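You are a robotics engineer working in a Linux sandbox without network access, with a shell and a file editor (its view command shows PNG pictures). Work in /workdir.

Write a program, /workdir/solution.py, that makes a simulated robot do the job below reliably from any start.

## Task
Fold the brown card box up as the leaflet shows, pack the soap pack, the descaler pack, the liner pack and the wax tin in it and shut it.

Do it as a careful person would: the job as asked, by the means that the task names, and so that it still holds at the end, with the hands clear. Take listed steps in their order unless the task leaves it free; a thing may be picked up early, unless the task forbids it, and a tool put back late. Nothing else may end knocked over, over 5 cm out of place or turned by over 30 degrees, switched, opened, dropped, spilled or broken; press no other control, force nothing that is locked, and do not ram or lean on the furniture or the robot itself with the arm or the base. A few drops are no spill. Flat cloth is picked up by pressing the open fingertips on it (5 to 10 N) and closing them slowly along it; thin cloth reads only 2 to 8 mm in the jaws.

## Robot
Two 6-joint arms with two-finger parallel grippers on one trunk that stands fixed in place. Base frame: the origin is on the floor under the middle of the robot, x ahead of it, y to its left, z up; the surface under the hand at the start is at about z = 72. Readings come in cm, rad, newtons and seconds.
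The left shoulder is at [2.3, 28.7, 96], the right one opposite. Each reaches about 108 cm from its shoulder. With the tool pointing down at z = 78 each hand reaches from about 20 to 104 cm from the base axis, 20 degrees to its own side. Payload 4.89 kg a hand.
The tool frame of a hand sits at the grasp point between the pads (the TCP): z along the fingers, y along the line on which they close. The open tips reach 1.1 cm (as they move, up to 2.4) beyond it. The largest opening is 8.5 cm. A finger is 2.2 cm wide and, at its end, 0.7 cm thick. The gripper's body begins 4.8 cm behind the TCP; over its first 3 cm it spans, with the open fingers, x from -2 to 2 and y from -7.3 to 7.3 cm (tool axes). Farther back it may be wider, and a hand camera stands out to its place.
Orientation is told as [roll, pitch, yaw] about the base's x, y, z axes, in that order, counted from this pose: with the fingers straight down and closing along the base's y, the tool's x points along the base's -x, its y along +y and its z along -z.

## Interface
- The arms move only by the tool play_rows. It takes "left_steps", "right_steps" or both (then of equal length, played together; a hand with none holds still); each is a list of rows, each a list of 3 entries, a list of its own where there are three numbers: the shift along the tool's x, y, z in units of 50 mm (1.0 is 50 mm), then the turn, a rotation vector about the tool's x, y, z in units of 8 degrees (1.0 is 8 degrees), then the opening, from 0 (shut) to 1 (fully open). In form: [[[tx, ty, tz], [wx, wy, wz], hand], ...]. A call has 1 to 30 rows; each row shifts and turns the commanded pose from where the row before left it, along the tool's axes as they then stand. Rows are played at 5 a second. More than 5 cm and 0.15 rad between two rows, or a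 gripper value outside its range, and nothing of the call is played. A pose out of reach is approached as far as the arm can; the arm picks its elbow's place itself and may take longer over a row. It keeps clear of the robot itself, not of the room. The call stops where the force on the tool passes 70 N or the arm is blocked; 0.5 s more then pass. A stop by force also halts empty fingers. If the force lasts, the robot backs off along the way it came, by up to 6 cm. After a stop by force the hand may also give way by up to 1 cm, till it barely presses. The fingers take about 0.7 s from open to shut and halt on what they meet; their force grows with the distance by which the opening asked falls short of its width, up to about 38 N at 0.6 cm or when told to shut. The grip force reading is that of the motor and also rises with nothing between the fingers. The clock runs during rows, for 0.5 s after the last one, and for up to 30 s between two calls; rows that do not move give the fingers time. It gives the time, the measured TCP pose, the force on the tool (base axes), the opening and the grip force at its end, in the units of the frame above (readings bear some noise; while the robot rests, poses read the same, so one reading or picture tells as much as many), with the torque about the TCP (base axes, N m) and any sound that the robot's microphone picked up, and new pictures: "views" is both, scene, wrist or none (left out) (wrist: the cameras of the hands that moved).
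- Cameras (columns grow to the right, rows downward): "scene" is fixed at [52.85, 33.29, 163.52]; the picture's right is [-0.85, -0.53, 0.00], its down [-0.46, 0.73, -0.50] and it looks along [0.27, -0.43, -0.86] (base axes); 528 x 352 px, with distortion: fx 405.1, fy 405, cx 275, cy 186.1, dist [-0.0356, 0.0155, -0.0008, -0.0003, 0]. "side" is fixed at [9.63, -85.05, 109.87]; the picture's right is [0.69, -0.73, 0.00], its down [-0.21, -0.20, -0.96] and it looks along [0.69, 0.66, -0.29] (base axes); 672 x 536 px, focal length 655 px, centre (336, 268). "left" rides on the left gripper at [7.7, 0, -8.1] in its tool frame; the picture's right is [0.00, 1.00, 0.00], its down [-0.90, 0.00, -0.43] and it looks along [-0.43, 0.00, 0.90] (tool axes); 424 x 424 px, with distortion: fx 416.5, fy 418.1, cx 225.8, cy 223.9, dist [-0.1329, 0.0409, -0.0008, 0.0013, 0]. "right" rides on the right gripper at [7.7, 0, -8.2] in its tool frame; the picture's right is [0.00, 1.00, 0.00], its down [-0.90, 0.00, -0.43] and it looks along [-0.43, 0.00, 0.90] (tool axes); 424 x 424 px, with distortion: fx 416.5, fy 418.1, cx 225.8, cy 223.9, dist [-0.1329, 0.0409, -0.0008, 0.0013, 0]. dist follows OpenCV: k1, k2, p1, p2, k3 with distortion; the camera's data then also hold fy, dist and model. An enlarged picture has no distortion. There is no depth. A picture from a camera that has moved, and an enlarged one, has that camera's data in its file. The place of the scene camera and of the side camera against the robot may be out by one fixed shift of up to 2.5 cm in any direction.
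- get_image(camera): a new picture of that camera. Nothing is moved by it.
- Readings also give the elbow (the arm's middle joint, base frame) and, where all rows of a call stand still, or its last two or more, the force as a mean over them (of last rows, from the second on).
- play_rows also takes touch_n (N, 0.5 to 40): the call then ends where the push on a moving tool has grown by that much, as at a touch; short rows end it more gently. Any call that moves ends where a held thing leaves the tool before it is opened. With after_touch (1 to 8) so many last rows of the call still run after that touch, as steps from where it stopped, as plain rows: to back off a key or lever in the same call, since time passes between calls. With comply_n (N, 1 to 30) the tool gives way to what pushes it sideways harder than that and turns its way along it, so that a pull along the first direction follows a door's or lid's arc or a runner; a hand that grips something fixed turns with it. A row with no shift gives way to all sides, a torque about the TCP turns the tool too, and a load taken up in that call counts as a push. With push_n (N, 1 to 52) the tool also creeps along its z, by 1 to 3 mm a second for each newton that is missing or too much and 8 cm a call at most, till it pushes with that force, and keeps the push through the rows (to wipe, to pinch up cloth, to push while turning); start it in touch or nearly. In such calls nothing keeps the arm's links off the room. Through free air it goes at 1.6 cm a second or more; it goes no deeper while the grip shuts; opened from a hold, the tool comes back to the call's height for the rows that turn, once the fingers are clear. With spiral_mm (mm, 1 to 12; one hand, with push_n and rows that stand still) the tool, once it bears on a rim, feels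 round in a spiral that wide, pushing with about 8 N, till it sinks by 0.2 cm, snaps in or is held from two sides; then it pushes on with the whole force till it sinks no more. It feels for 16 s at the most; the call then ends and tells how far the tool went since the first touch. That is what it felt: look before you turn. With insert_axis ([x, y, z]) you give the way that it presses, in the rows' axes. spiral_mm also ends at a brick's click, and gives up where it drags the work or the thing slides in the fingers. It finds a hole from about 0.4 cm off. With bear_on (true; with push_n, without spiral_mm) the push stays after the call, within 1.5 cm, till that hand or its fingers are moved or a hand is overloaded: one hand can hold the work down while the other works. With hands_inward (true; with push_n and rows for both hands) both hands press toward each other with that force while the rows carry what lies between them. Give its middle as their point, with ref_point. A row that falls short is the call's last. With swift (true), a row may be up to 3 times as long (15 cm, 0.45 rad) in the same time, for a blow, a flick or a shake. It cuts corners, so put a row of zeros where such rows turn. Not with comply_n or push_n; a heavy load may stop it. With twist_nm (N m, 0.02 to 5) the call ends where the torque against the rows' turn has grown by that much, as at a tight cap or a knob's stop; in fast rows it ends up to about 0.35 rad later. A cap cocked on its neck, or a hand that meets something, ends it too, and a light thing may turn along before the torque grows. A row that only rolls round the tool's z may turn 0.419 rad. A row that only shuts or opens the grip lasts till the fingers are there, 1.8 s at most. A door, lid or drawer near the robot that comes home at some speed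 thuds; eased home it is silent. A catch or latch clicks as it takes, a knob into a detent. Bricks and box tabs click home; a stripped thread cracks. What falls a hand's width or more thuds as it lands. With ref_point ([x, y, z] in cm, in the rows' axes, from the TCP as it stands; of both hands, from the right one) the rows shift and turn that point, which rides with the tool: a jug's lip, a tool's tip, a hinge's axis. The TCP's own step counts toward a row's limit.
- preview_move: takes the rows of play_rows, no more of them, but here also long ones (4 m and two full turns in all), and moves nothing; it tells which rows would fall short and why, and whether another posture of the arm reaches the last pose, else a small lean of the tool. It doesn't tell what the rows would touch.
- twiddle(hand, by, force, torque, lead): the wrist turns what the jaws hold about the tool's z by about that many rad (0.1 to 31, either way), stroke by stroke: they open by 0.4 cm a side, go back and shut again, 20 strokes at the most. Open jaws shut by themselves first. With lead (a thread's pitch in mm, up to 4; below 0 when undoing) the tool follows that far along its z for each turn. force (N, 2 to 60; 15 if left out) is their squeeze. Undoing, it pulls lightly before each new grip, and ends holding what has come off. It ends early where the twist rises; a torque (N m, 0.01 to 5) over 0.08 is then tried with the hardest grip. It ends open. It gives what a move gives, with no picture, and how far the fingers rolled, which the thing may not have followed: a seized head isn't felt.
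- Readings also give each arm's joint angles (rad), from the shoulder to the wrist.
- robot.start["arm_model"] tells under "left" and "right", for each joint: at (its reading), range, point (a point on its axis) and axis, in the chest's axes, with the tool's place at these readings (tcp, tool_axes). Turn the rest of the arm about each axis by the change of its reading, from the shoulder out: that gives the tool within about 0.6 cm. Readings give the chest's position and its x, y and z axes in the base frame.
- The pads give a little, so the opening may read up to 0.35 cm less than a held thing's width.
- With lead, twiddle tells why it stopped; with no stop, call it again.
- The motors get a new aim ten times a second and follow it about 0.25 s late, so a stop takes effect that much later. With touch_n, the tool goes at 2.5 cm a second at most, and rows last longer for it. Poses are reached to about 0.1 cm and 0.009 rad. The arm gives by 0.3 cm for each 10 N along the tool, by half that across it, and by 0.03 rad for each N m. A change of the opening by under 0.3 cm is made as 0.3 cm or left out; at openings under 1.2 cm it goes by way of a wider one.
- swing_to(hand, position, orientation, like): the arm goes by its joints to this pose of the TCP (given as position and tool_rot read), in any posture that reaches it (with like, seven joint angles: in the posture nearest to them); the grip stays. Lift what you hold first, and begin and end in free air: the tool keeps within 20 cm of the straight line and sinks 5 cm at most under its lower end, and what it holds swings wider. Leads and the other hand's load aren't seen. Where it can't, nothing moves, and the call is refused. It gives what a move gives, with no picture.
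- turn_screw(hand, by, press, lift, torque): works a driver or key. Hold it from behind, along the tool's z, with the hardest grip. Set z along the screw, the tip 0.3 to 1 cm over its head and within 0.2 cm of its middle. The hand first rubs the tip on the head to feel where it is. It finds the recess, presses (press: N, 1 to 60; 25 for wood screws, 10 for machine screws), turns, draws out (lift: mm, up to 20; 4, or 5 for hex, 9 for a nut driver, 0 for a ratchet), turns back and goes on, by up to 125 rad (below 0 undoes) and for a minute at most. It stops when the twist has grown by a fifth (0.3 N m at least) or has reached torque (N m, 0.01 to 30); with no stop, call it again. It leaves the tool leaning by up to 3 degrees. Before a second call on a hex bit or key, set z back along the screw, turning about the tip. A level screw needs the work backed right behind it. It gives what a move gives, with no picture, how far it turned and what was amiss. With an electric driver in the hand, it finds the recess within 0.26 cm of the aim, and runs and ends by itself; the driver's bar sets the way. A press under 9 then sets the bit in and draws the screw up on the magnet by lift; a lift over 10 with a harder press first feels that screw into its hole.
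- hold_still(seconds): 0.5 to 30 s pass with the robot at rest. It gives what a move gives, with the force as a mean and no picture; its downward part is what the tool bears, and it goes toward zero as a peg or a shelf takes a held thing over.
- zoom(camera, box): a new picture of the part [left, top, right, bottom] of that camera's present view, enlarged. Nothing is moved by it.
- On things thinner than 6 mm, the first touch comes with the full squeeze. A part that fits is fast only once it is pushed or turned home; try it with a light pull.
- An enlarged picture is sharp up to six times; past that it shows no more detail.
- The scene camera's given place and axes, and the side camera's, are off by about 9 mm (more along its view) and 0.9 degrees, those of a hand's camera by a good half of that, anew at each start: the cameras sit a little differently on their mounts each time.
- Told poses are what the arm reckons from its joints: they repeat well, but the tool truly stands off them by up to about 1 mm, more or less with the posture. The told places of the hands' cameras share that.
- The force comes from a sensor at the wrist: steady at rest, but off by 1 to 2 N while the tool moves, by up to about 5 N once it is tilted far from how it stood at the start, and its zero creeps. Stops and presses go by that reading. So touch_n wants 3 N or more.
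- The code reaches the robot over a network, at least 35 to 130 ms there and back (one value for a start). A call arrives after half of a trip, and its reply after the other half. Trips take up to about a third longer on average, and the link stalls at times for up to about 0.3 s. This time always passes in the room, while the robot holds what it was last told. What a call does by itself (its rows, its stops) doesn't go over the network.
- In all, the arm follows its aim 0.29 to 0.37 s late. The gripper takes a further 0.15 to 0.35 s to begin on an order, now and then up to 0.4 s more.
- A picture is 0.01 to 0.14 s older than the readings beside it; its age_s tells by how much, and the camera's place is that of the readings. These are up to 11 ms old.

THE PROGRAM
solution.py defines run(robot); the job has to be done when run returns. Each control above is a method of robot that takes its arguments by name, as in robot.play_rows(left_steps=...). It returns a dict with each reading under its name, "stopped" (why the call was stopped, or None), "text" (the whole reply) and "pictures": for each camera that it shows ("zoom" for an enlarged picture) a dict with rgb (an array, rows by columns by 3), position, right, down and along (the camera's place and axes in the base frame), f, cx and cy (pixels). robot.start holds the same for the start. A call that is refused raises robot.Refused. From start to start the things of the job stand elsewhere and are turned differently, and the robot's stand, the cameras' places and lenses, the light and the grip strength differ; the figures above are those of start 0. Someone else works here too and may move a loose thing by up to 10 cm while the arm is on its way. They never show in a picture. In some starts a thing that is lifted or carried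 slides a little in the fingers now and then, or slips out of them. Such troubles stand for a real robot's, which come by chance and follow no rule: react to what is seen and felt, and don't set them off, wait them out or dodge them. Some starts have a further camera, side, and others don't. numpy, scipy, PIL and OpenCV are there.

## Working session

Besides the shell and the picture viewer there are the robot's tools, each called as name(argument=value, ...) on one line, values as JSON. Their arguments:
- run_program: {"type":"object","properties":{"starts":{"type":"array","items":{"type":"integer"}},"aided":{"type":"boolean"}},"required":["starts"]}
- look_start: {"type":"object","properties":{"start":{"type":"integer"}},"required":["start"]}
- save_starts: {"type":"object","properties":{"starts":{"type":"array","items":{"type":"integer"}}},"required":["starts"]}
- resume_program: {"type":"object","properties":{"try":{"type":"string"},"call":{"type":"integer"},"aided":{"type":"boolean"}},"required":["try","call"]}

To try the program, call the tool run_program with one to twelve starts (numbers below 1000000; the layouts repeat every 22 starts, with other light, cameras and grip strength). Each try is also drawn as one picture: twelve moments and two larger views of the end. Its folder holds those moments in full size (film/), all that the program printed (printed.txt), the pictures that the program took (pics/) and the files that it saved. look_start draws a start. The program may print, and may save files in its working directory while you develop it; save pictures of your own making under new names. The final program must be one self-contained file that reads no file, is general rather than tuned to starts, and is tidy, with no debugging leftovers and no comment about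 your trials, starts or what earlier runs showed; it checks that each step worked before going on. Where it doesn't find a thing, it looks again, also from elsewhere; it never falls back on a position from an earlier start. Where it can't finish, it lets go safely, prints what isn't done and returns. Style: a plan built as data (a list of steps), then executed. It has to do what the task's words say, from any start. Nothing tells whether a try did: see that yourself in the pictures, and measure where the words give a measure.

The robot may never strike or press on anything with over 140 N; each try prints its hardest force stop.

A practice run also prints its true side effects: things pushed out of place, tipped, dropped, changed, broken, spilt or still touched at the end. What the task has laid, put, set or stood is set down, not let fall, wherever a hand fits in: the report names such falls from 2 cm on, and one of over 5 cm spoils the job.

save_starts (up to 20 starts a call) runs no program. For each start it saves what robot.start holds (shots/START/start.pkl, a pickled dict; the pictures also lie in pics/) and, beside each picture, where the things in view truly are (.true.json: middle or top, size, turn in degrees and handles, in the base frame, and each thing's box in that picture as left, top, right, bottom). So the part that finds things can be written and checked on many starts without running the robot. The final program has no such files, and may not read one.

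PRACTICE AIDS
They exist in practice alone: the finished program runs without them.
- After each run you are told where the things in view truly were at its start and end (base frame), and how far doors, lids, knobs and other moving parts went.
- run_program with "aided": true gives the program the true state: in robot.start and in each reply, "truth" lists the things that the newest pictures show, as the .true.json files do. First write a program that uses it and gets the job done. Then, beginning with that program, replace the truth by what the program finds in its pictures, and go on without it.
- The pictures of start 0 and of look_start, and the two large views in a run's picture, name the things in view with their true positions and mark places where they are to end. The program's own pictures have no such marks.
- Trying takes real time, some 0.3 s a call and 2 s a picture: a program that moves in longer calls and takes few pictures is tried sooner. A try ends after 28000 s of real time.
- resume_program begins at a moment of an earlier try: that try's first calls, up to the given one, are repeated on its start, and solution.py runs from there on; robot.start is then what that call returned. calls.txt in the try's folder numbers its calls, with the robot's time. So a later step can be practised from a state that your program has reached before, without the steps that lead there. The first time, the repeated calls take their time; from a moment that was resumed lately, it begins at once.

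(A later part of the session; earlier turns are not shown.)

```bash
cd /workdir && ls && wc -l src/*.py
```

```text
b.py
dev.py
devlib.py
dry.py
dry2.py
e1.py
e2.py
lay.py
lib.py
montage.py
offline.py
ops.py
pics
rect.py
runs
shots
solution.py
src
src_045
src_048
src_049
start0
t_box.py
t_box2.py
t_col.py
t_conf.py
t_dims.py
t_edge.py
t_fit.py
t_home.py
t_home2.py
t_inhand.py
t_inhand2.py
t_item.py
t_lay.py
t_lev.py
t_map.py
t_off.py
t_reach.py
t_rod.py
t_rod2.py
t_share.py
t_tum.py
t_tum2.py
v
x_drop.py
x_slide.py
  103 src/a_head.py
  200 src/b_arms.py
  102 src/c_model.py
  286 src/d_eyes.py
  228 src/e_layout.py
  229 src/f_work.py
  414 src/g_steps.py
 1562 total
```

```bash
cd /workdir && cat src/a_head.py src/b_arms.py
```

```text
"""Fold the brown card box, pack the four things in it and shut it.

Lengths are in cm, angles in degrees and forces in N. Places on the box are (u, v, z) from the
middle of its base: u toward its right side, v toward the lid and z up from the table.
"""
import itertools
import re
from collections import namedtuple

import cv2
import numpy as np
from scipy import ndimage
from scipy.optimize import differential_evolution, least_squares
from scipy.spatial.distance import cdist
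from scipy.spatial.transform import Rotation

HANDS = ("left", "right")
TABLE = 72.0
OPEN = 8.5
UP = np.array([0.0, 0.0, 1.0])
DOWN = np.diag([-1.0, 1.0, -1.0])


class Trouble(Exception):
    """A step did not go as it should."""


def require(condition, trouble):
    if not condition:
        raise Trouble(trouble)


# ---------------------------------------------------------------- geometry

def vec(*values):
    return np.array(values, float)


def unit(v):
    return np.asarray(v, float) / np.linalg.norm(v)


def sin(angle):
    return np.sin(np.radians(angle))


def cos(angle):
    return np.cos(np.radians(angle))


def heading(v):
    return np.degrees(np.arctan2(v[1], v[0]))


def wrap(angle, middle=0.0, period=360.0):
    return (angle - middle + period / 2) % period - period / 2 + middle


def turn(axis, angle):
    return Rotation.from_rotvec(unit(axis) * np.radians(angle)).as_matrix()


def yawed(angle):
    return np.array([[cos(angle), -sin(angle), 0], [sin(angle), cos(angle), 0], [0, 0, 1]])


def tool_axes(camera, lean=(1, 0), tilt=0.0):
    """Fingers down with the camera toward `camera`, then the wrist leant by `tilt` toward `lean`."""
    return turn((-lean[1], lean[0], 0), tilt) @ yawed(heading(camera) + 180) @ DOWN


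def tip_reach(gap):
    """How far the fingertips reach beyond the TCP at this opening."""
    return float(np.interp(gap / OPEN, [0, 0.25, 0.5, 0.75, 1], [2.4, 2.35, 2.15, 1.75, 1.1]))


# A place of the TCP, the tool's axes, the opening, and the least number of rows to get there.
Pose = namedtuple("Pose", "p R gap rows", defaults=(None, None, None, 1))
STILL = Pose(rows=3)


def raised(pose, height):
    return pose._replace(p=pose.p + UP * height)


class Frame:
    """A place and a turn on the table, or at a height above it."""

    def __init__(self, x, y, yaw, z=0.0):
        self.origin, self.yaw, self.axes = vec(x, y, TABLE + z), float(yaw), yawed(yaw)

    def to_world(self, points):
        return np.asarray(points, float) @ self.axes.T + self.origin

    def to_local(self, points):
        return (np.asarray(points, float) - self.origin) @ self.axes

    def tip(self, point, axes, gap=0.0, offset=(0, 0, 0), rows=1):
        """The pose that puts the fingertips' middle (plus `offset`, in tool axes) on `point`."""
        R = self.axes @ axes
        return Pose(self.to_world(point) - R @ (vec(0, 0, tip_reach(gap)) + offset), R, gap, rows)


# ---------------------------------------------------------------- arms

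CROSSING = 27.0


class Reach:
    """What one arm reaches with its elbow up and its wrist pointing outward."""

    def __init__(self, model, chest):
        point, axis = np.array(model["point"]), np.array(model["axis"])
        self.shoulder = point[0] + chest
        normal = axis[1]
        self.upper, self.fore = (np.linalg.norm(np.cross(point[b] - point[a], normal)) for a, b in ((1, 3), (3, 4)))
        self.offset = (point[5] - point[0]) @ normal
        self.wrist = abs((point[6] - point[5]) @ axis[5])
        self.tool = abs((model["tcp"] - point[5]) @ axis[6])
        self.roll_limit = np.degrees(model["range"][6][1])

    def wrist_joints(self, p, R):
        """The arm's bearing, and its three wrist joints from the shoulder, the forearm's end first."""
        last = p - self.tool * R[:, 2] - self.shoulder
        bearing = heading(last) - np.degrees(np.arcsin(self.offset / max(np.hypot(*last[:2]), 15.0)))
        normal = vec(-sin(bearing), cos(bearing), 0)
        middle = last - self.wrist * unit(np.cross(R[:, 2], normal))
        return bearing, middle - self.offset * normal, middle, last

    def posture(self, p, R):
        """The arm's bearing, its span from shoulder to wrist and the roll of its last joint."""
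        bearing, first, middle, last = self.wrist_joints(p, R)
        return bearing, np.linalg.norm(first), heading((middle - last) @ R)

    def balls(self, pose):
        """The middles and radii of balls that cover the hand, the wrist and the forearm."""
        hand = [(0, 0, -7, 3.5), (0, 0, -13, 4.2), (0, 0, -19, 4.2), (7.7, 0, -9.7, 2.6), (-4, 0, -10, 2.4)]
        for s in (1, -1):
            hand += [(x, s * (pose.gap / 2 + 0.6), tip_reach(pose.gap) - 0.7, 0.7) for x in (-0.5, 0.5)]
            hand += [(0, s * (pose.gap / 2 + 1.2), -2, 1.5), (0, s * (3.9 + pose.gap / 9), -6.5, 2.4)]
        hand = np.array(hand)
        _, first, middle, last = self.wrist_joints(pose.p, pose.R)
        span = np.linalg.norm(first)
        along = (span ** 2 + self.upper ** 2 - self.fore ** 2) / (2 * span)
        rise = np.sqrt(max(self.upper ** 2 - along ** 2, 0))
        elbow = first / span * along + unit(np.cross(first, np.cross(UP, first))) * rise
        arm = self.shoulder + np.array([last, middle, (first + middle) / 2, *np.linspace(first, elbow, 7)])
        return np.concatenate([hand[:, :3] @ pose.R.T + pose.p, arm]), np.append(hand[:, 3], [5.5] * len(arm))

    def margin(self, poses):
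        """The least reach to spare over these poses; four degrees of roll count as a centimetre."""
        spare = []
        for pose in poses:
            _, span, roll = self.posture(pose.p, pose.R)
            spare.append(min(self.upper + self.fore - span, span - 22, (self.roll_limit - abs(roll)) / 4))
        return min(spare)

    def split(self, p, R):
        """The tool's axes as a lean and a yaw, so that blending them never passes the roll limit."""
        axis = np.cross(-UP, R[:, 2])
        size = np.linalg.norm(axis)
        lean = axis / size * np.arctan2(size, -R[2, 2]) if size > 1e-9 else np.zeros(3)
        upright = Rotation.from_rotvec(lean).as_matrix().T @ R @ DOWN
        bearing, _, roll = self.posture(p, R)
        return np.append(lean, np.radians(wrap(heading(upright[:, 0]), bearing + roll)))

    @staticmethod
    def join(parts):
        return Rotation.from_rotvec(parts[:3]).as_matrix() @ yawed(np.degrees(parts[3])) @ DOWN


def room_between(a, b):
    """The least distance between two sets of balls."""
    return np.min(cdist(a[0], b[0]) - a[1][:, None] - b[1])


class Arms:
    """Both arms, moved by absolute poses. `aim` is what each was last told."""

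    def __init__(self, robot):
        self.robot, self.reading, self.clicks = robot, robot.start, 0
        chest = np.array(robot.start["chest position"])
        self.reach = {h: Reach(robot.start["arm_model"][h], chest) for h in HANDS}
        self.aim = {h: self.pose(h) for h in HANDS}
        self.zero = {h: np.zeros(3) for h in HANDS}

    def call(self, name, **arguments):
        try:
            reply = getattr(self.robot, name)(**arguments)
        except self.robot.Refused as refusal:
            raise Trouble(f"{name} was refused: {refusal}")
        if "left_position" in reply:
            self.reading = reply
        self.clicks += sum(line.count("click") for line in reply["text"].split("\n") if line.startswith("heard"))
        return reply

    def pose(self, hand):
        R = Rotation.from_euler("xyz", self.reading[hand + "_tool_rot"]).as_matrix() @ DOWN
        return Pose(vec(*self.reading[hand + "_position"]), R, float(np.clip(self.gap(hand), 0, OPEN)))

    def balls(self, hand):
        return self.reach[hand].balls(self.pose(hand))

    def gap(self, hand):
        return self.reading[hand + "_finger_gap"]

    def force(self, hand):
        return self.reading.get(hand + "_mean force", self.reading[hand + "_force"]) - self.zero[hand]

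    def rows(self, ways, step):
        """Each hand's way cut into equally many short rows, starting at its aim."""
        rows = {hand: [self.aim[hand]] for hand in ways}
        for targets in itertools.zip_longest(*ways.values(), fillvalue=Pose()):
            legs, count = {}, 1
            for hand, target in zip(ways, targets):
                a = rows[hand][-1]
                b = Pose(*(old if new is None else new for old, new in zip(a, target)))
                qa, qb = (self.reach[hand].split(q.p, q.R) for q in (a, b))
                swing = np.linalg.norm((qb - qa)[:3]) + abs(qb[3] - qa[3])
                count = max(count, b.rows, np.linalg.norm(b.p - a.p) / step, swing / 0.14)
                legs[hand] = a, b, qa, qb
            count = int(np.ceil(count - 1e-6))
            for hand, (a, b, qa, qb) in legs.items():
                rows[hand] += [Pose(a.p + (b.p - a.p) * k, Reach.join(qa + (qb - qa) * k), b.gap)
                               for k in np.arange(1, count + 1) / count]
        return rows

    def move(self, ways, step=3.0, carrying=False, **options):
        """Play each hand's list of poses. Tells whether the move was ended by the touch asked for."""
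        rows = self.rows(ways, step)
        total = len(next(iter(rows.values()))) - 1
        for first in range(0, total, 30):
            last = min(total, first + 30)
            steps = {hand + "_steps": [[(a.R.T @ (b.p - a.p) / 5).tolist(),
                                        (Rotation.from_matrix(a.R.T @ b.R).as_rotvec(degrees=True) / 8).tolist(),
                                        float(b.gap / OPEN)]
                                       for a, b in zip(way[first:last], way[first + 1:last + 1])]
                     for hand, way in rows.items()}
            reply = self.call("play_rows", views="none", **steps, **options)
            stop = reply["stopped"] or next((key for key in reply if "out of reach" in key), None)
            if not stop:
                self.aim.update({hand: way[last] for hand, way in rows.items()})
                continue
            row = re.search(r"row (\d+)", stop)
            done = min(first + int(row.group(1)), last) if row else last
            if reply["stopped"]:   # a stop slackens the hand at rest, too
                rows = {hand: rows.get(hand, [self.aim[hand]] * (total + 1)) for hand in HANDS}
            self.aim.update({hand: self.pose(hand)._replace(gap=way[done].gap) for hand, way in rows.items()})
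            if "held thing left" in stop and not carrying:
                return self.move({h: way[min(done + 1, total):] for h, way in rows.items()}, step, **options)
            if "as much as was asked" in stop:
                return True
            raise Trouble(stop)
        return False

    def go(self, hand, *poses, **options):
        return self.move({hand: poses}, **options)

    def settle(self, *hands):
        """In free air: zero the force, and take the aim from where the hand has come to rest."""
        for hand in hands:
            aim, actual = self.aim[hand], self.pose(hand)
            if np.linalg.norm(self.force(hand) + self.zero[hand]) < 7:
                self.zero[hand] = self.zero[hand] + self.force(hand)
                if np.linalg.norm(actual.p - aim.p) > 0.13:
                    aim = aim._replace(p=actual.p)
                if Rotation.from_matrix(actual.R.T @ aim.R).magnitude() > 0.015:
                    aim = aim._replace(R=actual.R)
                self.aim[hand] = aim

    def above(self, hand, pose):
        """The pose lifted to the crossing height, or as far as the arm reaches."""
        lifted = [Pose(vec(*pose.p[:2], max(pose.p[2], TABLE + z)), pose.R, pose.gap) for z in (CROSSING, 21, 15, 12)]
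        return next((q for q in lifted if self.reach[hand].margin([q]) > 0.7), lifted[-1])

    def nearest(self, hand, pose):
        """The pose, drawn toward the shoulder till the arm reaches it."""
        inward = unit((self.reach[hand].shoulder - pose.p) * (1, 1, 0))
        drawn = [pose._replace(p=pose.p + inward * length) for length in range(0, 40, 2)]
        return next((q for q in drawn if self.reach[hand].margin([q]) > 1), pose)

    def apart(self, ways):
        """The least room between the two arms while they play these poses."""
        rows = self.rows({hand: ways.get(hand, []) for hand in HANDS}, 4.8)
        return min(room_between(*(self.reach[hand].balls(pose) for hand, pose in zip(HANDS, pair)))
                   for pair in zip(*rows.values()))

    def ascent(self, hand, pose):
        """The way up from a pose to the height at which the hand crosses over things."""
        above = self.above(hand, pose)
        if above.p[2] >= TABLE + CROSSING:
            return [above]
        return [above, self.nearest(hand, raised(above, TABLE + CROSSING - above.p[2]))]

    def travel(self, targets):
        """Up, across and down to each hand's target: together, or one after the other where that is roomier."""
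        ways = {hand: self.ascent(hand, self.aim[hand]) + self.ascent(hand, target)[::-1] + [target, STILL]
                for hand, target in targets.items()}
        orders = [ways] + [{**ways, late: [Pose()] * 2 + ways[late]} for late in ways if len(ways) > 1]
        self.move(max(orders, key=lambda order: min(self.apart(order), 3)), step=4.8)
        self.settle(*targets)
```

```bash
cd /workdir && cat src/c_model.py src/d_eyes.py
```

```text
# ---------------------------------------------------------------- the things

CARD = 0.3
SIDE, WALL, LID = 8.4, 4.9, 15.8   # the base's half size, a wall's height and the lid's length, crease to crease
FRONT, BACK, RIGHT, LEFT = (0, -1), (0, 1), (1, 0), (-1, 0)
TABS = 2
NAMED = {1: "right", -1: "left"}


def mirrored(half):
    return half + [(-u, v) for u, v in half]


def panel_table():
    """Per panel of the flat blank: its parent, the way it points, its crease's distance and its outline."""
    panels = {
        "base": (None, None, None, mirrored([(8.5, -8.4), (8.5, 8.4)])),
        "front wall": ("base", (0, -1), 8.4, mirrored([(8.6, -8.4), (8.6, -13.3)])),
        "wall top": ("front wall", (0, -1), 13.3, mirrored([(8.2, -13.3), (8.2, -13.95)])),
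        "inner wall": ("wall top", (0, -1), 13.95, mirrored([(8.3, -13.95), (8.05, -18.7)])),
        "back wall": ("base", (0, 1), 8.4, mirrored([(8.6, 8.4), (8.6, 13.3)])),
        "lid": ("back wall", (0, 1), 13.3, mirrored([(8.2, 13.3), (8.2, 29.1)])),
        "flap": ("lid", (0, 1), 29.1, mirrored([(7.8, 29.1), (6.5, 33.1)])),
    }
    wing = [(8.05, 13.7), (9.9, 14.7), (11.3, 16.5), (12.25, 18.5), (12.25, 26.8), (8.05, 28.5)]
    for s, name in NAMED.items():
        panels[name + " side"] = ("base", (s, 0), 8.4, [(s * u, v) for u in (8.4, 13.5) for v in (-8.02, 8.02)])
        panels[name + " wing"] = ("lid", (s, 0), 8.05, [(s * u, v) for u, v in wing])
        panels[name + " tab"] = ("inner wall", (0, -1), 18.7, [(s * u, v) for u in (2.95, 6.45) for v in (-18.7, -19)])
        for end, e, far in (("back", 1, 13.67), ("front", -1, 14.04)):
            ear = [(8.8, 8.02), (13.32, 8.02), (13.32, far - 2), (12.3, far), (8.8, far)]
            panels[f"{name} {end} ear"] = (name + " side", (0, e), 8.02, [(s * u, e * v) for u, v in ear])
    return panels


def prism(outline, height):
    return np.array([(u, v, z) for u, v in outline for z in (0.0, height)])


PANELS = panel_table()
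SLABS = {name: prism(panel[3], CARD) for name, panel in PANELS.items()}


def frame_of(state):
    return Frame(state["x"], state["y"], state["yaw"], state.get("z", 0))


def place_at(point, yaw, z=0.0, tilt=0.0, rising=0):
    """An item's place: its middle, its turn and the height of its lowest point. One that has
    tumbled is tilted, and rises toward a bearing counted from its length."""
    return dict(x=point[0], y=point[1], yaw=yaw, z=z, tilt=tilt, rising=rising)


def box_parts(state):
    """The corners of every panel, for the box's place (x, y, yaw) and its creases' angles."""
    frame = frame_of(state)
    placed = {"base": (frame.axes, frame.origin)}
    for name, (parent, way, distance, _) in PANELS.items():
        if parent:
            R, t = placed[parent]
            crease = vec(way[0] * distance, way[1] * distance, CARD / 2)
            bend = turn((way[1], -way[0], 0), state[name])
            placed[name] = R @ bend, t + R @ (crease - bend @ crease)
    return [SLABS[name] @ R.T + t for name, (R, t) in placed.items()]


class Item(namedtuple("Item", "name size tint spot grip_yaw")):
    """A thing to pack: its size, its colour against the table, its place in the box and the
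    direction there, from u, in which the fingers close on it. A round thing is as long as wide."""

    @property
    def round(self):
        return self.size[0] == self.size[1]

    def parts(self, state):
        length, width, height = self.size
        if self.round:
            outline = [(width / 2 * cos(a), width / 2 * sin(a)) for a in range(0, 360, 20)]
        else:
            outline = mirrored([(length / 2, -width / 2), (length / 2, width / 2)])
        solid = prism(outline, height) - UP * height / 2
        solid = solid @ turn(yawed(state["rising"])[:, 1], state["tilt"])
        return [frame_of(state).to_world(solid - UP * solid[:, 2].min())]

    def coloured(self, colour):
        tint = np.nan_to_num(colour[..., :2])
        return tint @ unit(self.tint) > np.maximum(0.45, 0.93 * np.linalg.norm(tint, axis=-1))

    def distance(self, state, points):
        """How far these points lie outside it, seen from above."""
        beyond = abs(frame_of(state).to_local(points)[..., :2]) - np.divide(self.size[:2], 2)
        return np.linalg.norm(np.maximum(beyond, 0), axis=-1)


ITEMS = (
    Item("wax tin", (5.4, 5.4, 1.9), (0.9, 0.0), (3.1, 4.0), 0),
    Item("descaler pack", (6.6, 4.2, 1.9), (0.42, -1.1), (-3.4, 3.4), 90),
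    Item("soap pack", (6.8, 4.5, 2.0), (-1.1, 0.55), (3.2, -2.9), 0),
    Item("liner pack", (7.0, 4.4, 2.0), (0.12, 1.4), (-3.2, -2.8), 0),
)


# ---------------------------------------------------------------- eyes

BROWN = vec(0.145, 0.20)   # the card's colour against the table's, as log(R/G) and log(G/B)
MOUNT_SPREAD = vec(0.4, 0.4, 0.4, 0.008, 0.008, 0.008)


def table_grid(step, height=0.0):
    x, y = np.meshgrid(np.arange(15, 125, step), np.arange(-85, 65, step), indexing="ij")
    return np.stack([x, y, np.full(x.shape, TABLE + height)], axis=-1)


def stamp(outlines, size):
    """A picture that is 1 within these convex outlines of (row, column) points."""
    picture = np.zeros(size, np.float32)
    for outline in outlines:
        cv2.fillConvexPoly(picture, cv2.convexHull(np.int32(outline[:, ::-1] * 16)), 1, shift=4)
    return picture


def brownness(colour):
    """0 on the table and 1 on the card; NaN on other colours."""
    along = colour[..., :2] @ BROWN / (BROWN @ BROWN)
    across = colour[..., :2] @ unit((BROWN[1], -BROWN[0]))
    return np.where((along > -0.4) & (along < 2.2) & (abs(across) < 0.1), along, np.nan)


def card_evidence(colour):
    """1 on the card, -1 on the table and 0 on other colours."""
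    return np.nan_to_num(np.clip(2 * brownness(colour) - 1, -1, 1))


def foreignness(profiles):
    """Along lines that start outside a thing: 0 on table and card, 1 on other colours and on white."""
    tint, light = profiles[..., :2], profiles[..., 2]
    along = np.clip(tint @ BROWN / (BROWN @ BROWN), -0.15, 1.4)
    coloured = np.linalg.norm(tint - along[..., None] * BROWN, axis=-1) / 0.15 - 0.3
    white = (light - light[:, :3].mean(axis=1, keepdims=True)) / 0.25 - 0.3
    return np.maximum.accumulate(np.clip(np.maximum(coloured, white), 0, 1), axis=1)


class View:
    """A picture of a hand's camera, as log(R/G), log(G/B) and log(G), with the fingers and the `balls`
    of the other arm blanked out. Places in it are (x/z, y/z) in the camera's axes."""

    def __init__(self, hand, picture, pose, balls):
        self.hand, self.picture = hand, picture
        self.position = vec(*picture["position"])
        self.axes = Rotation.from_matrix([picture[k] for k in ("right", "down", "along")]).as_matrix()
        light = np.log(cv2.GaussianBlur(np.float32(picture["rgb"]), (0, 0), 0.8) + 4)
        self.colour = np.dstack([light[..., :2] - light[..., 1:], light[..., 1]])
        ring = [(cos(a), sin(a), 0) for a in range(0, 360, 30)] @ self.axes
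        blanked = [middle + radius * ring for middle, radius in zip(*balls) if (middle - self.position) @ self.axes[2] > 5]
        for side in (1, -1):
            finger = [(x, side * (pose.gap / 2 + y), z) for x in (-1.6, 1.6)
                      for z, wide in ((tip_reach(pose.gap) + 0.3, 1.8), (-3, 3)) for y in (-0.5, wide)]
            blanked.append(finger @ pose.R.T + pose.p)
        outlines = [self.pixels(self.project(points, np.zeros(6))).T for points in blanked]
        self.colour[stamp(outlines, light.shape[:2]) > 0] = np.nan

    def project(self, points, mount):
        local = ((points - self.position) @ self.axes.T - mount[:3]) @ Rotation.from_rotvec(mount[3:]).as_matrix()
        return local[..., :2] / np.maximum(local[..., 2:], 1.0)

    def pixels(self, places):
        x, y = np.moveaxis(np.clip(places, -1, 1), -1, 0)
        k1, k2, p1, p2, k3 = self.picture["dist"]
        r2 = x * x + y * y
        scale = 1 + r2 * (k1 + r2 * (k2 + r2 * k3))
        column = self.picture["cx"] + self.picture["f"] * (x * scale + 2 * p1 * x * y + p2 * (r2 + 2 * x * x))
        row = self.picture["cy"] + self.picture["fy"] * (y * scale + p1 * (r2 + 2 * y * y) + 2 * p2 * x * y)
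        return np.array([row, column]) - 0.5

    def at_pixels(self, pixels):
        return np.stack([ndimage.map_coordinates(self.colour[..., k], pixels, order=1, cval=np.nan)
                         for k in range(3)], axis=-1)

    def sample(self, places):
        """The colour at these places; NaN outside the picture."""
        return self.at_pixels(self.pixels(places))


Marks = namedtuple("Marks", "start end share normal found asked")


class Eyes:
    """Fits outlines of convex parts to the pictures of the hands' cameras."""

    def __init__(self):
        self.mount = {hand: np.zeros(6) for hand in HANDS}
        self.table = {}

    def learn_table(self, views):
        """The commonest colour in each camera's pictures is the table's."""
        for hand in {view.hand for view in views}:
            tints = np.concatenate([v.colour[::3, ::3, :2].reshape(-1, 2) for v in views if v.hand == hand])
            edges = np.arange(-0.3, 0.7, 0.01)
            counts = ndimage.gaussian_filter(np.histogram2d(*tints.T, bins=[edges, edges])[0], 2)
            self.table[hand] = vec(*edges[list(np.unravel_index(counts.argmax(), counts.shape))] + 0.005, 0)

    def colour_at(self, view, points):
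        return view.sample(view.project(points, self.mount[view.hand])) - self.table[view.hand]

    def marks(self, view, parts, beside, signal, window):
        """Points along the parts' common outline, clear of the parts `beside` them,
        and where the picture shows the outline near each point."""
        own, parts = sum(map(len, parts)), [*parts, *beside]
        corners = view.project(np.concatenate(parts), self.mount[view.hand])
        pixel, reach = 1 / view.picture["f"], window / view.picture["f"]
        firsts = np.cumsum([0] + [len(part) for part in parts])
        hulls = [a + cv2.convexHull(np.float32(corners[a:b] / pixel), returnPoints=False)[:, 0]
                 for a, b in zip(firsts, firsts[1:])]
        start, end = np.concatenate(hulls), np.concatenate([np.roll(hull, -1) for hull in hulls])
        along = corners[end] - corners[start]
        length = np.linalg.norm(along, axis=1) + 1e-9
        normals = along[:, ::-1] * (1, -1) / length[:, None]
        offsets = np.sum(normals * corners[start], axis=1)
        hull_starts = np.cumsum([0] + [len(hull) for hull in hulls[:-1]])

        def covered(places):
            return (np.maximum.reduceat(places @ normals.T - offsets, hull_starts, axis=-1) < 0).any(axis=-1)

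        counts = np.minimum(np.round(length / (4 * pixel)), 80).astype(int) * (start < own)
        edge = np.repeat(np.arange(len(start)), counts)
        share = np.concatenate([(np.arange(n) + 0.5) / max(n, 1) for n in counts])[:, None]
        solid = np.concatenate(parts)
        place = view.project(solid[start[edge]] * (1 - share) + solid[end[edge]] * share, self.mount[view.hand])
        normal = normals[edge]
        keep = covered(place - reach * normal) & (abs(place) < 0.6).all(axis=1)
        for out in (0.3 * pixel, reach / 2, reach):
            keep &= ~covered(place + out * normal)
        edge, share, place, normal = edge[keep], share[keep], place[keep], normal[keep]
        steps = np.linspace(reach, -reach, 4 * window + 1)
        colour = view.sample(place[:, None] + steps[:, None] * normal[:, None]) - self.table[view.hand]
        level, seen = signal(colour), np.isfinite(colour).all(axis=(1, 2))
        outer, inner = level[:, :3].mean(axis=1), level[:, -3:].mean(axis=1)
        good = seen & (inner > 0.6) & (outer < 0.4) & (inner - outer > 0.5)
        filled = (level[good] - (inner + outer)[good, None] / 2) * 2 / (inner - outer)[good, None] + 0.5
        shift = (np.clip(np.nan_to_num(filled, nan=1), 0, 1).mean(axis=1) - 0.5) * len(steps) * (steps[0] - steps[1])
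        return Marks(start[edge[good]], end[edge[good]], share[good], normal[good],
                     place[good] + shift[:, None] * normal[good], seen.sum())

    def fit(self, shape, state, spread, views, signal, windows=(16, 8, 5, 4), calibrate=(), beside=()):
        """Adjust the entries of `state` named in `spread`, and the mounts of the hands in `calibrate`,
        till the shape's outline lies on the pictures. Gives the new state and the share that fits."""
        names, guess = list(spread), vec(*(state[name] for name in spread))
        scale = np.concatenate([list(spread.values())] + [MOUNT_SPREAD] * len(calibrate))

        def unpack(x):
            values = x * scale
            mounts = {**self.mount, **dict(zip(calibrate, values[len(names):].reshape(-1, 6)))}
            return {**state, **dict(zip(names, guess + values[:len(names)]))}, mounts

        def errors(x, marks):
            trial, mounts = unpack(x)
            solid, pixels = np.concatenate(shape(trial)), []
            for view, m in zip(views, marks):
                place = view.project(solid[m.start] * (1 - m.share) + solid[m.end] * m.share, mounts[view.hand])
                pixels.append(np.sum((place - m.found) * m.normal, axis=1) * view.picture["f"])
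            return np.concatenate(pixels + [x])

        x = np.concatenate([np.zeros(len(names))] + [self.mount[hand] / MOUNT_SPREAD for hand in calibrate])
        for window in windows:
            marks = [self.marks(view, shape(unpack(x)[0]), beside, signal, window) for view in views]
            x = least_squares(errors, x, args=(marks,), loss="cauchy", f_scale=window / 4, max_nfev=12).x
            self.mount = unpack(x)[1]
        close = np.sum(abs(errors(x, marks)[:-len(x)]) < 2)
        return unpack(x)[0], close / max(sum(m.asked for m in marks), 20)

    def search_box(self, state, views):
        """The place on the whole table where the box's footprint matches best."""
        grid = table_grid(1.0)
        seen = np.float32(np.clip(sum(card_evidence(self.colour_at(view, grid)) for view in views), -1, 1))
        found = []
        for yaw in range(-180, 180, 3):
            parts = box_parts({**state, "x": 37, "y": 37, "yaw": yaw})
            score = cv2.filter2D(seen, -1, stamp([p[:, :2] for p in parts], (75, 75)), borderType=cv2.BORDER_CONSTANT)
            found.append((score.max(), *grid.reshape(-1, 3)[score.argmax(), :2], yaw))
        return {**state, **dict(zip(("x", "y", "yaw"), max(found)[1:]))}

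    def search_angle(self, state, name, angles, views):
        """Which of these angles of a crease matches the pictures best; in doubt, the one it has."""
        places = (np.stack(np.mgrid[:424, :424], axis=-1) - 212) / 400
        seen = [card_evidence(view.sample(places) - self.table[view.hand]) for view in views]

        def match(angle):
            parts = box_parts({**state, name: angle})
            shapes = ([view.project(p, self.mount[view.hand]) * 400 + 212 for p in parts] for view in views)
            return sum(np.sum(s * stamp(shape, s.shape)) for s, shape in zip(seen, shapes)) - 3 * abs(angle - state[name])

        return max([state[name], *angles], key=match)

    def fit_item(self, item, place, views, beside, windows):
        spread = dict(x=1.2, y=1.2) if item.round else dict(x=1.2, y=1.2, yaw=12)
        return self.fit(item.parts, place, spread, views, foreignness, windows, beside=beside)

    def find_item(self, item, views, beside):
        """The item's place, on the table or else on top of another item; or None."""
        for floor in (0.0, 2.0):
            grid, tried, found = table_grid(0.4, floor + item.size[2] - 0.5), [], []
            for view in views:
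                labels = ndimage.label(item.coloured(self.colour_at(view, grid)), np.ones((3, 3)))[0]
                areas = np.bincount(labels.ravel()) * 0.4 ** 2
                for label in np.flatnonzero((areas > 3) & (areas < 55)):
                    middle, sides, yaw = cv2.minAreaRect(np.float32(grid[labels == label][:, :2]))
                    borne = not floor or any(np.hypot(*(part.mean(axis=0)[:2] - middle)) < 6 for part in beside)
                    if borne and all(np.hypot(*np.subtract(middle, other)) > 0.6 for other in tried):
                        tried.append(middle)
                        guess = place_at(middle, yaw + 90 * (sides[1] > sides[0]), floor)
                        found.append(self.fit_item(item, guess, views, beside, (11, 8, 6, 5)))
            place, share = max(found, key=lambda result: result[1], default=(None, 0))
            if share > 0.55:
                return place
        return None

    def find_tumbled(self, item, views, box):
        """The place, however tilted, at which the item's outline covers most of its colour and least
        of the card in these pictures; or None if it is not in or beside the box."""
        grid = table_grid(0.5, 2.5)
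        grid = grid[abs(box.to_local(grid)[..., :2]).max(axis=-1) < SIDE + 9]
        votes = sum(1.0 * item.coloured(self.colour_at(view, grid)) for view in views)
        if np.sum(votes > 1) < 12:
            return None
        middle = np.median(grid[votes > votes.max() / 2], axis=0)
        cuts, size = [], (120, 120)
        for view in views:
            corner = view.pixels(view.project(middle, self.mount[view.hand])).round() - size[0] / 2
            colour = view.at_pixels(np.indices(size) + corner[:, None, None]) - self.table[view.hand]
            if item.coloured(colour).any():
                cuts.append((view, corner, np.where(item.coloured(colour), 2, -np.nan_to_num(brownness(colour), nan=0.3).clip(0, 1))))

        def placed(x):
            return place_at(middle[:2] + x[:2], *x[2:5], 90 * round(x[5]))

        def misfit(x):
            solid = item.parts(placed(x))[0]
            return -sum(np.sum(evidence * stamp([view.pixels(view.project(solid, self.mount[view.hand])).T - corner], size))
                        for view, corner, evidence in cuts)

        bounds = [(-2.5, 2.5), (-2.5, 2.5), (-180, 180), (0, 4), (0, 95), (0, 1)]
        return placed(differential_evolution(misfit, bounds, maxiter=80, tol=0.003, seed=0, polish=False).x)


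class Room:
    """Where the table begins, and how far each place over it lies from things that are not the job's.
    A place is free if bare table is seen through it in any picture."""

    LAYER = 5.0

    def __init__(self, eyes, views, own_parts):
        grid = table_grid(1.0)
        self.corner = grid[0, 0, :2]
        bare = [self.bare_table(eyes.colour_at(view, grid)) for view in views]
        own = stamp([part[:, :2] - self.corner for part in own_parts], grid.shape[:2]) > 0
        free = np.any(bare, axis=0) | ndimage.binary_dilation(own, iterations=3)
        ahead = abs(grid[0, :, 1] + 18) < 28
        first = 1 + np.max(np.flatnonzero(free[:55, ahead].mean(axis=1) < 0.75), initial=0)
        self.edge = grid[first, 0, 0] - 1.3
        free[5:first + 2] = True
        labels = ndimage.label(~free)[0]
        free |= (np.bincount(labels.ravel()) < 7)[labels]
        layers = [ndimage.distance_transform_edt(free)]
        for height in self.LAYER * np.arange(1, 6):
            for view, seen in zip(views, bare):
                eye = view.position - UP * TABLE
                behind = eye + (grid - UP * TABLE - eye) * eye[2] / (eye[2] - height)
                free |= ndimage.map_coordinates(seen, np.moveaxis(behind[..., :2] - self.corner, -1, 0), order=0)
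            layers.append(ndimage.distance_transform_edt(free))
        self.distance = np.array(layers + [np.full(free.shape, 50.0)])

    @staticmethod
    def bare_table(colour):
        """The wide, even stretches of the table's colour."""
        level = colour[..., :2] @ BROWN / (BROWN @ BROWN)
        even = (abs(level) < 0.5) & (abs(colour[..., :2] @ unit((BROWN[1], -BROWN[0]))) < 0.08)
        for axis in (0, 1):
            even &= abs(np.diff(colour[..., 2], axis=axis, prepend=np.nan)) < 0.15
            even &= abs(np.diff(level, axis=axis, prepend=np.nan)) < 0.25
        labels, count = ndimage.label(ndimage.binary_opening(even, np.ones((2, 2))))
        wide = [k for k in range(1, count + 1) if np.sum(labels == k) > 200 and np.median(level[labels == k]) > -0.25]
        return np.isin(labels, wide)

    def clearance(self, points):
        x, y, z = np.moveaxis(np.asarray(points) - (*self.corner, TABLE), -1, 0)
        return ndimage.map_coordinates(self.distance, [z // self.LAYER, x, y], order=1, mode="nearest")
```

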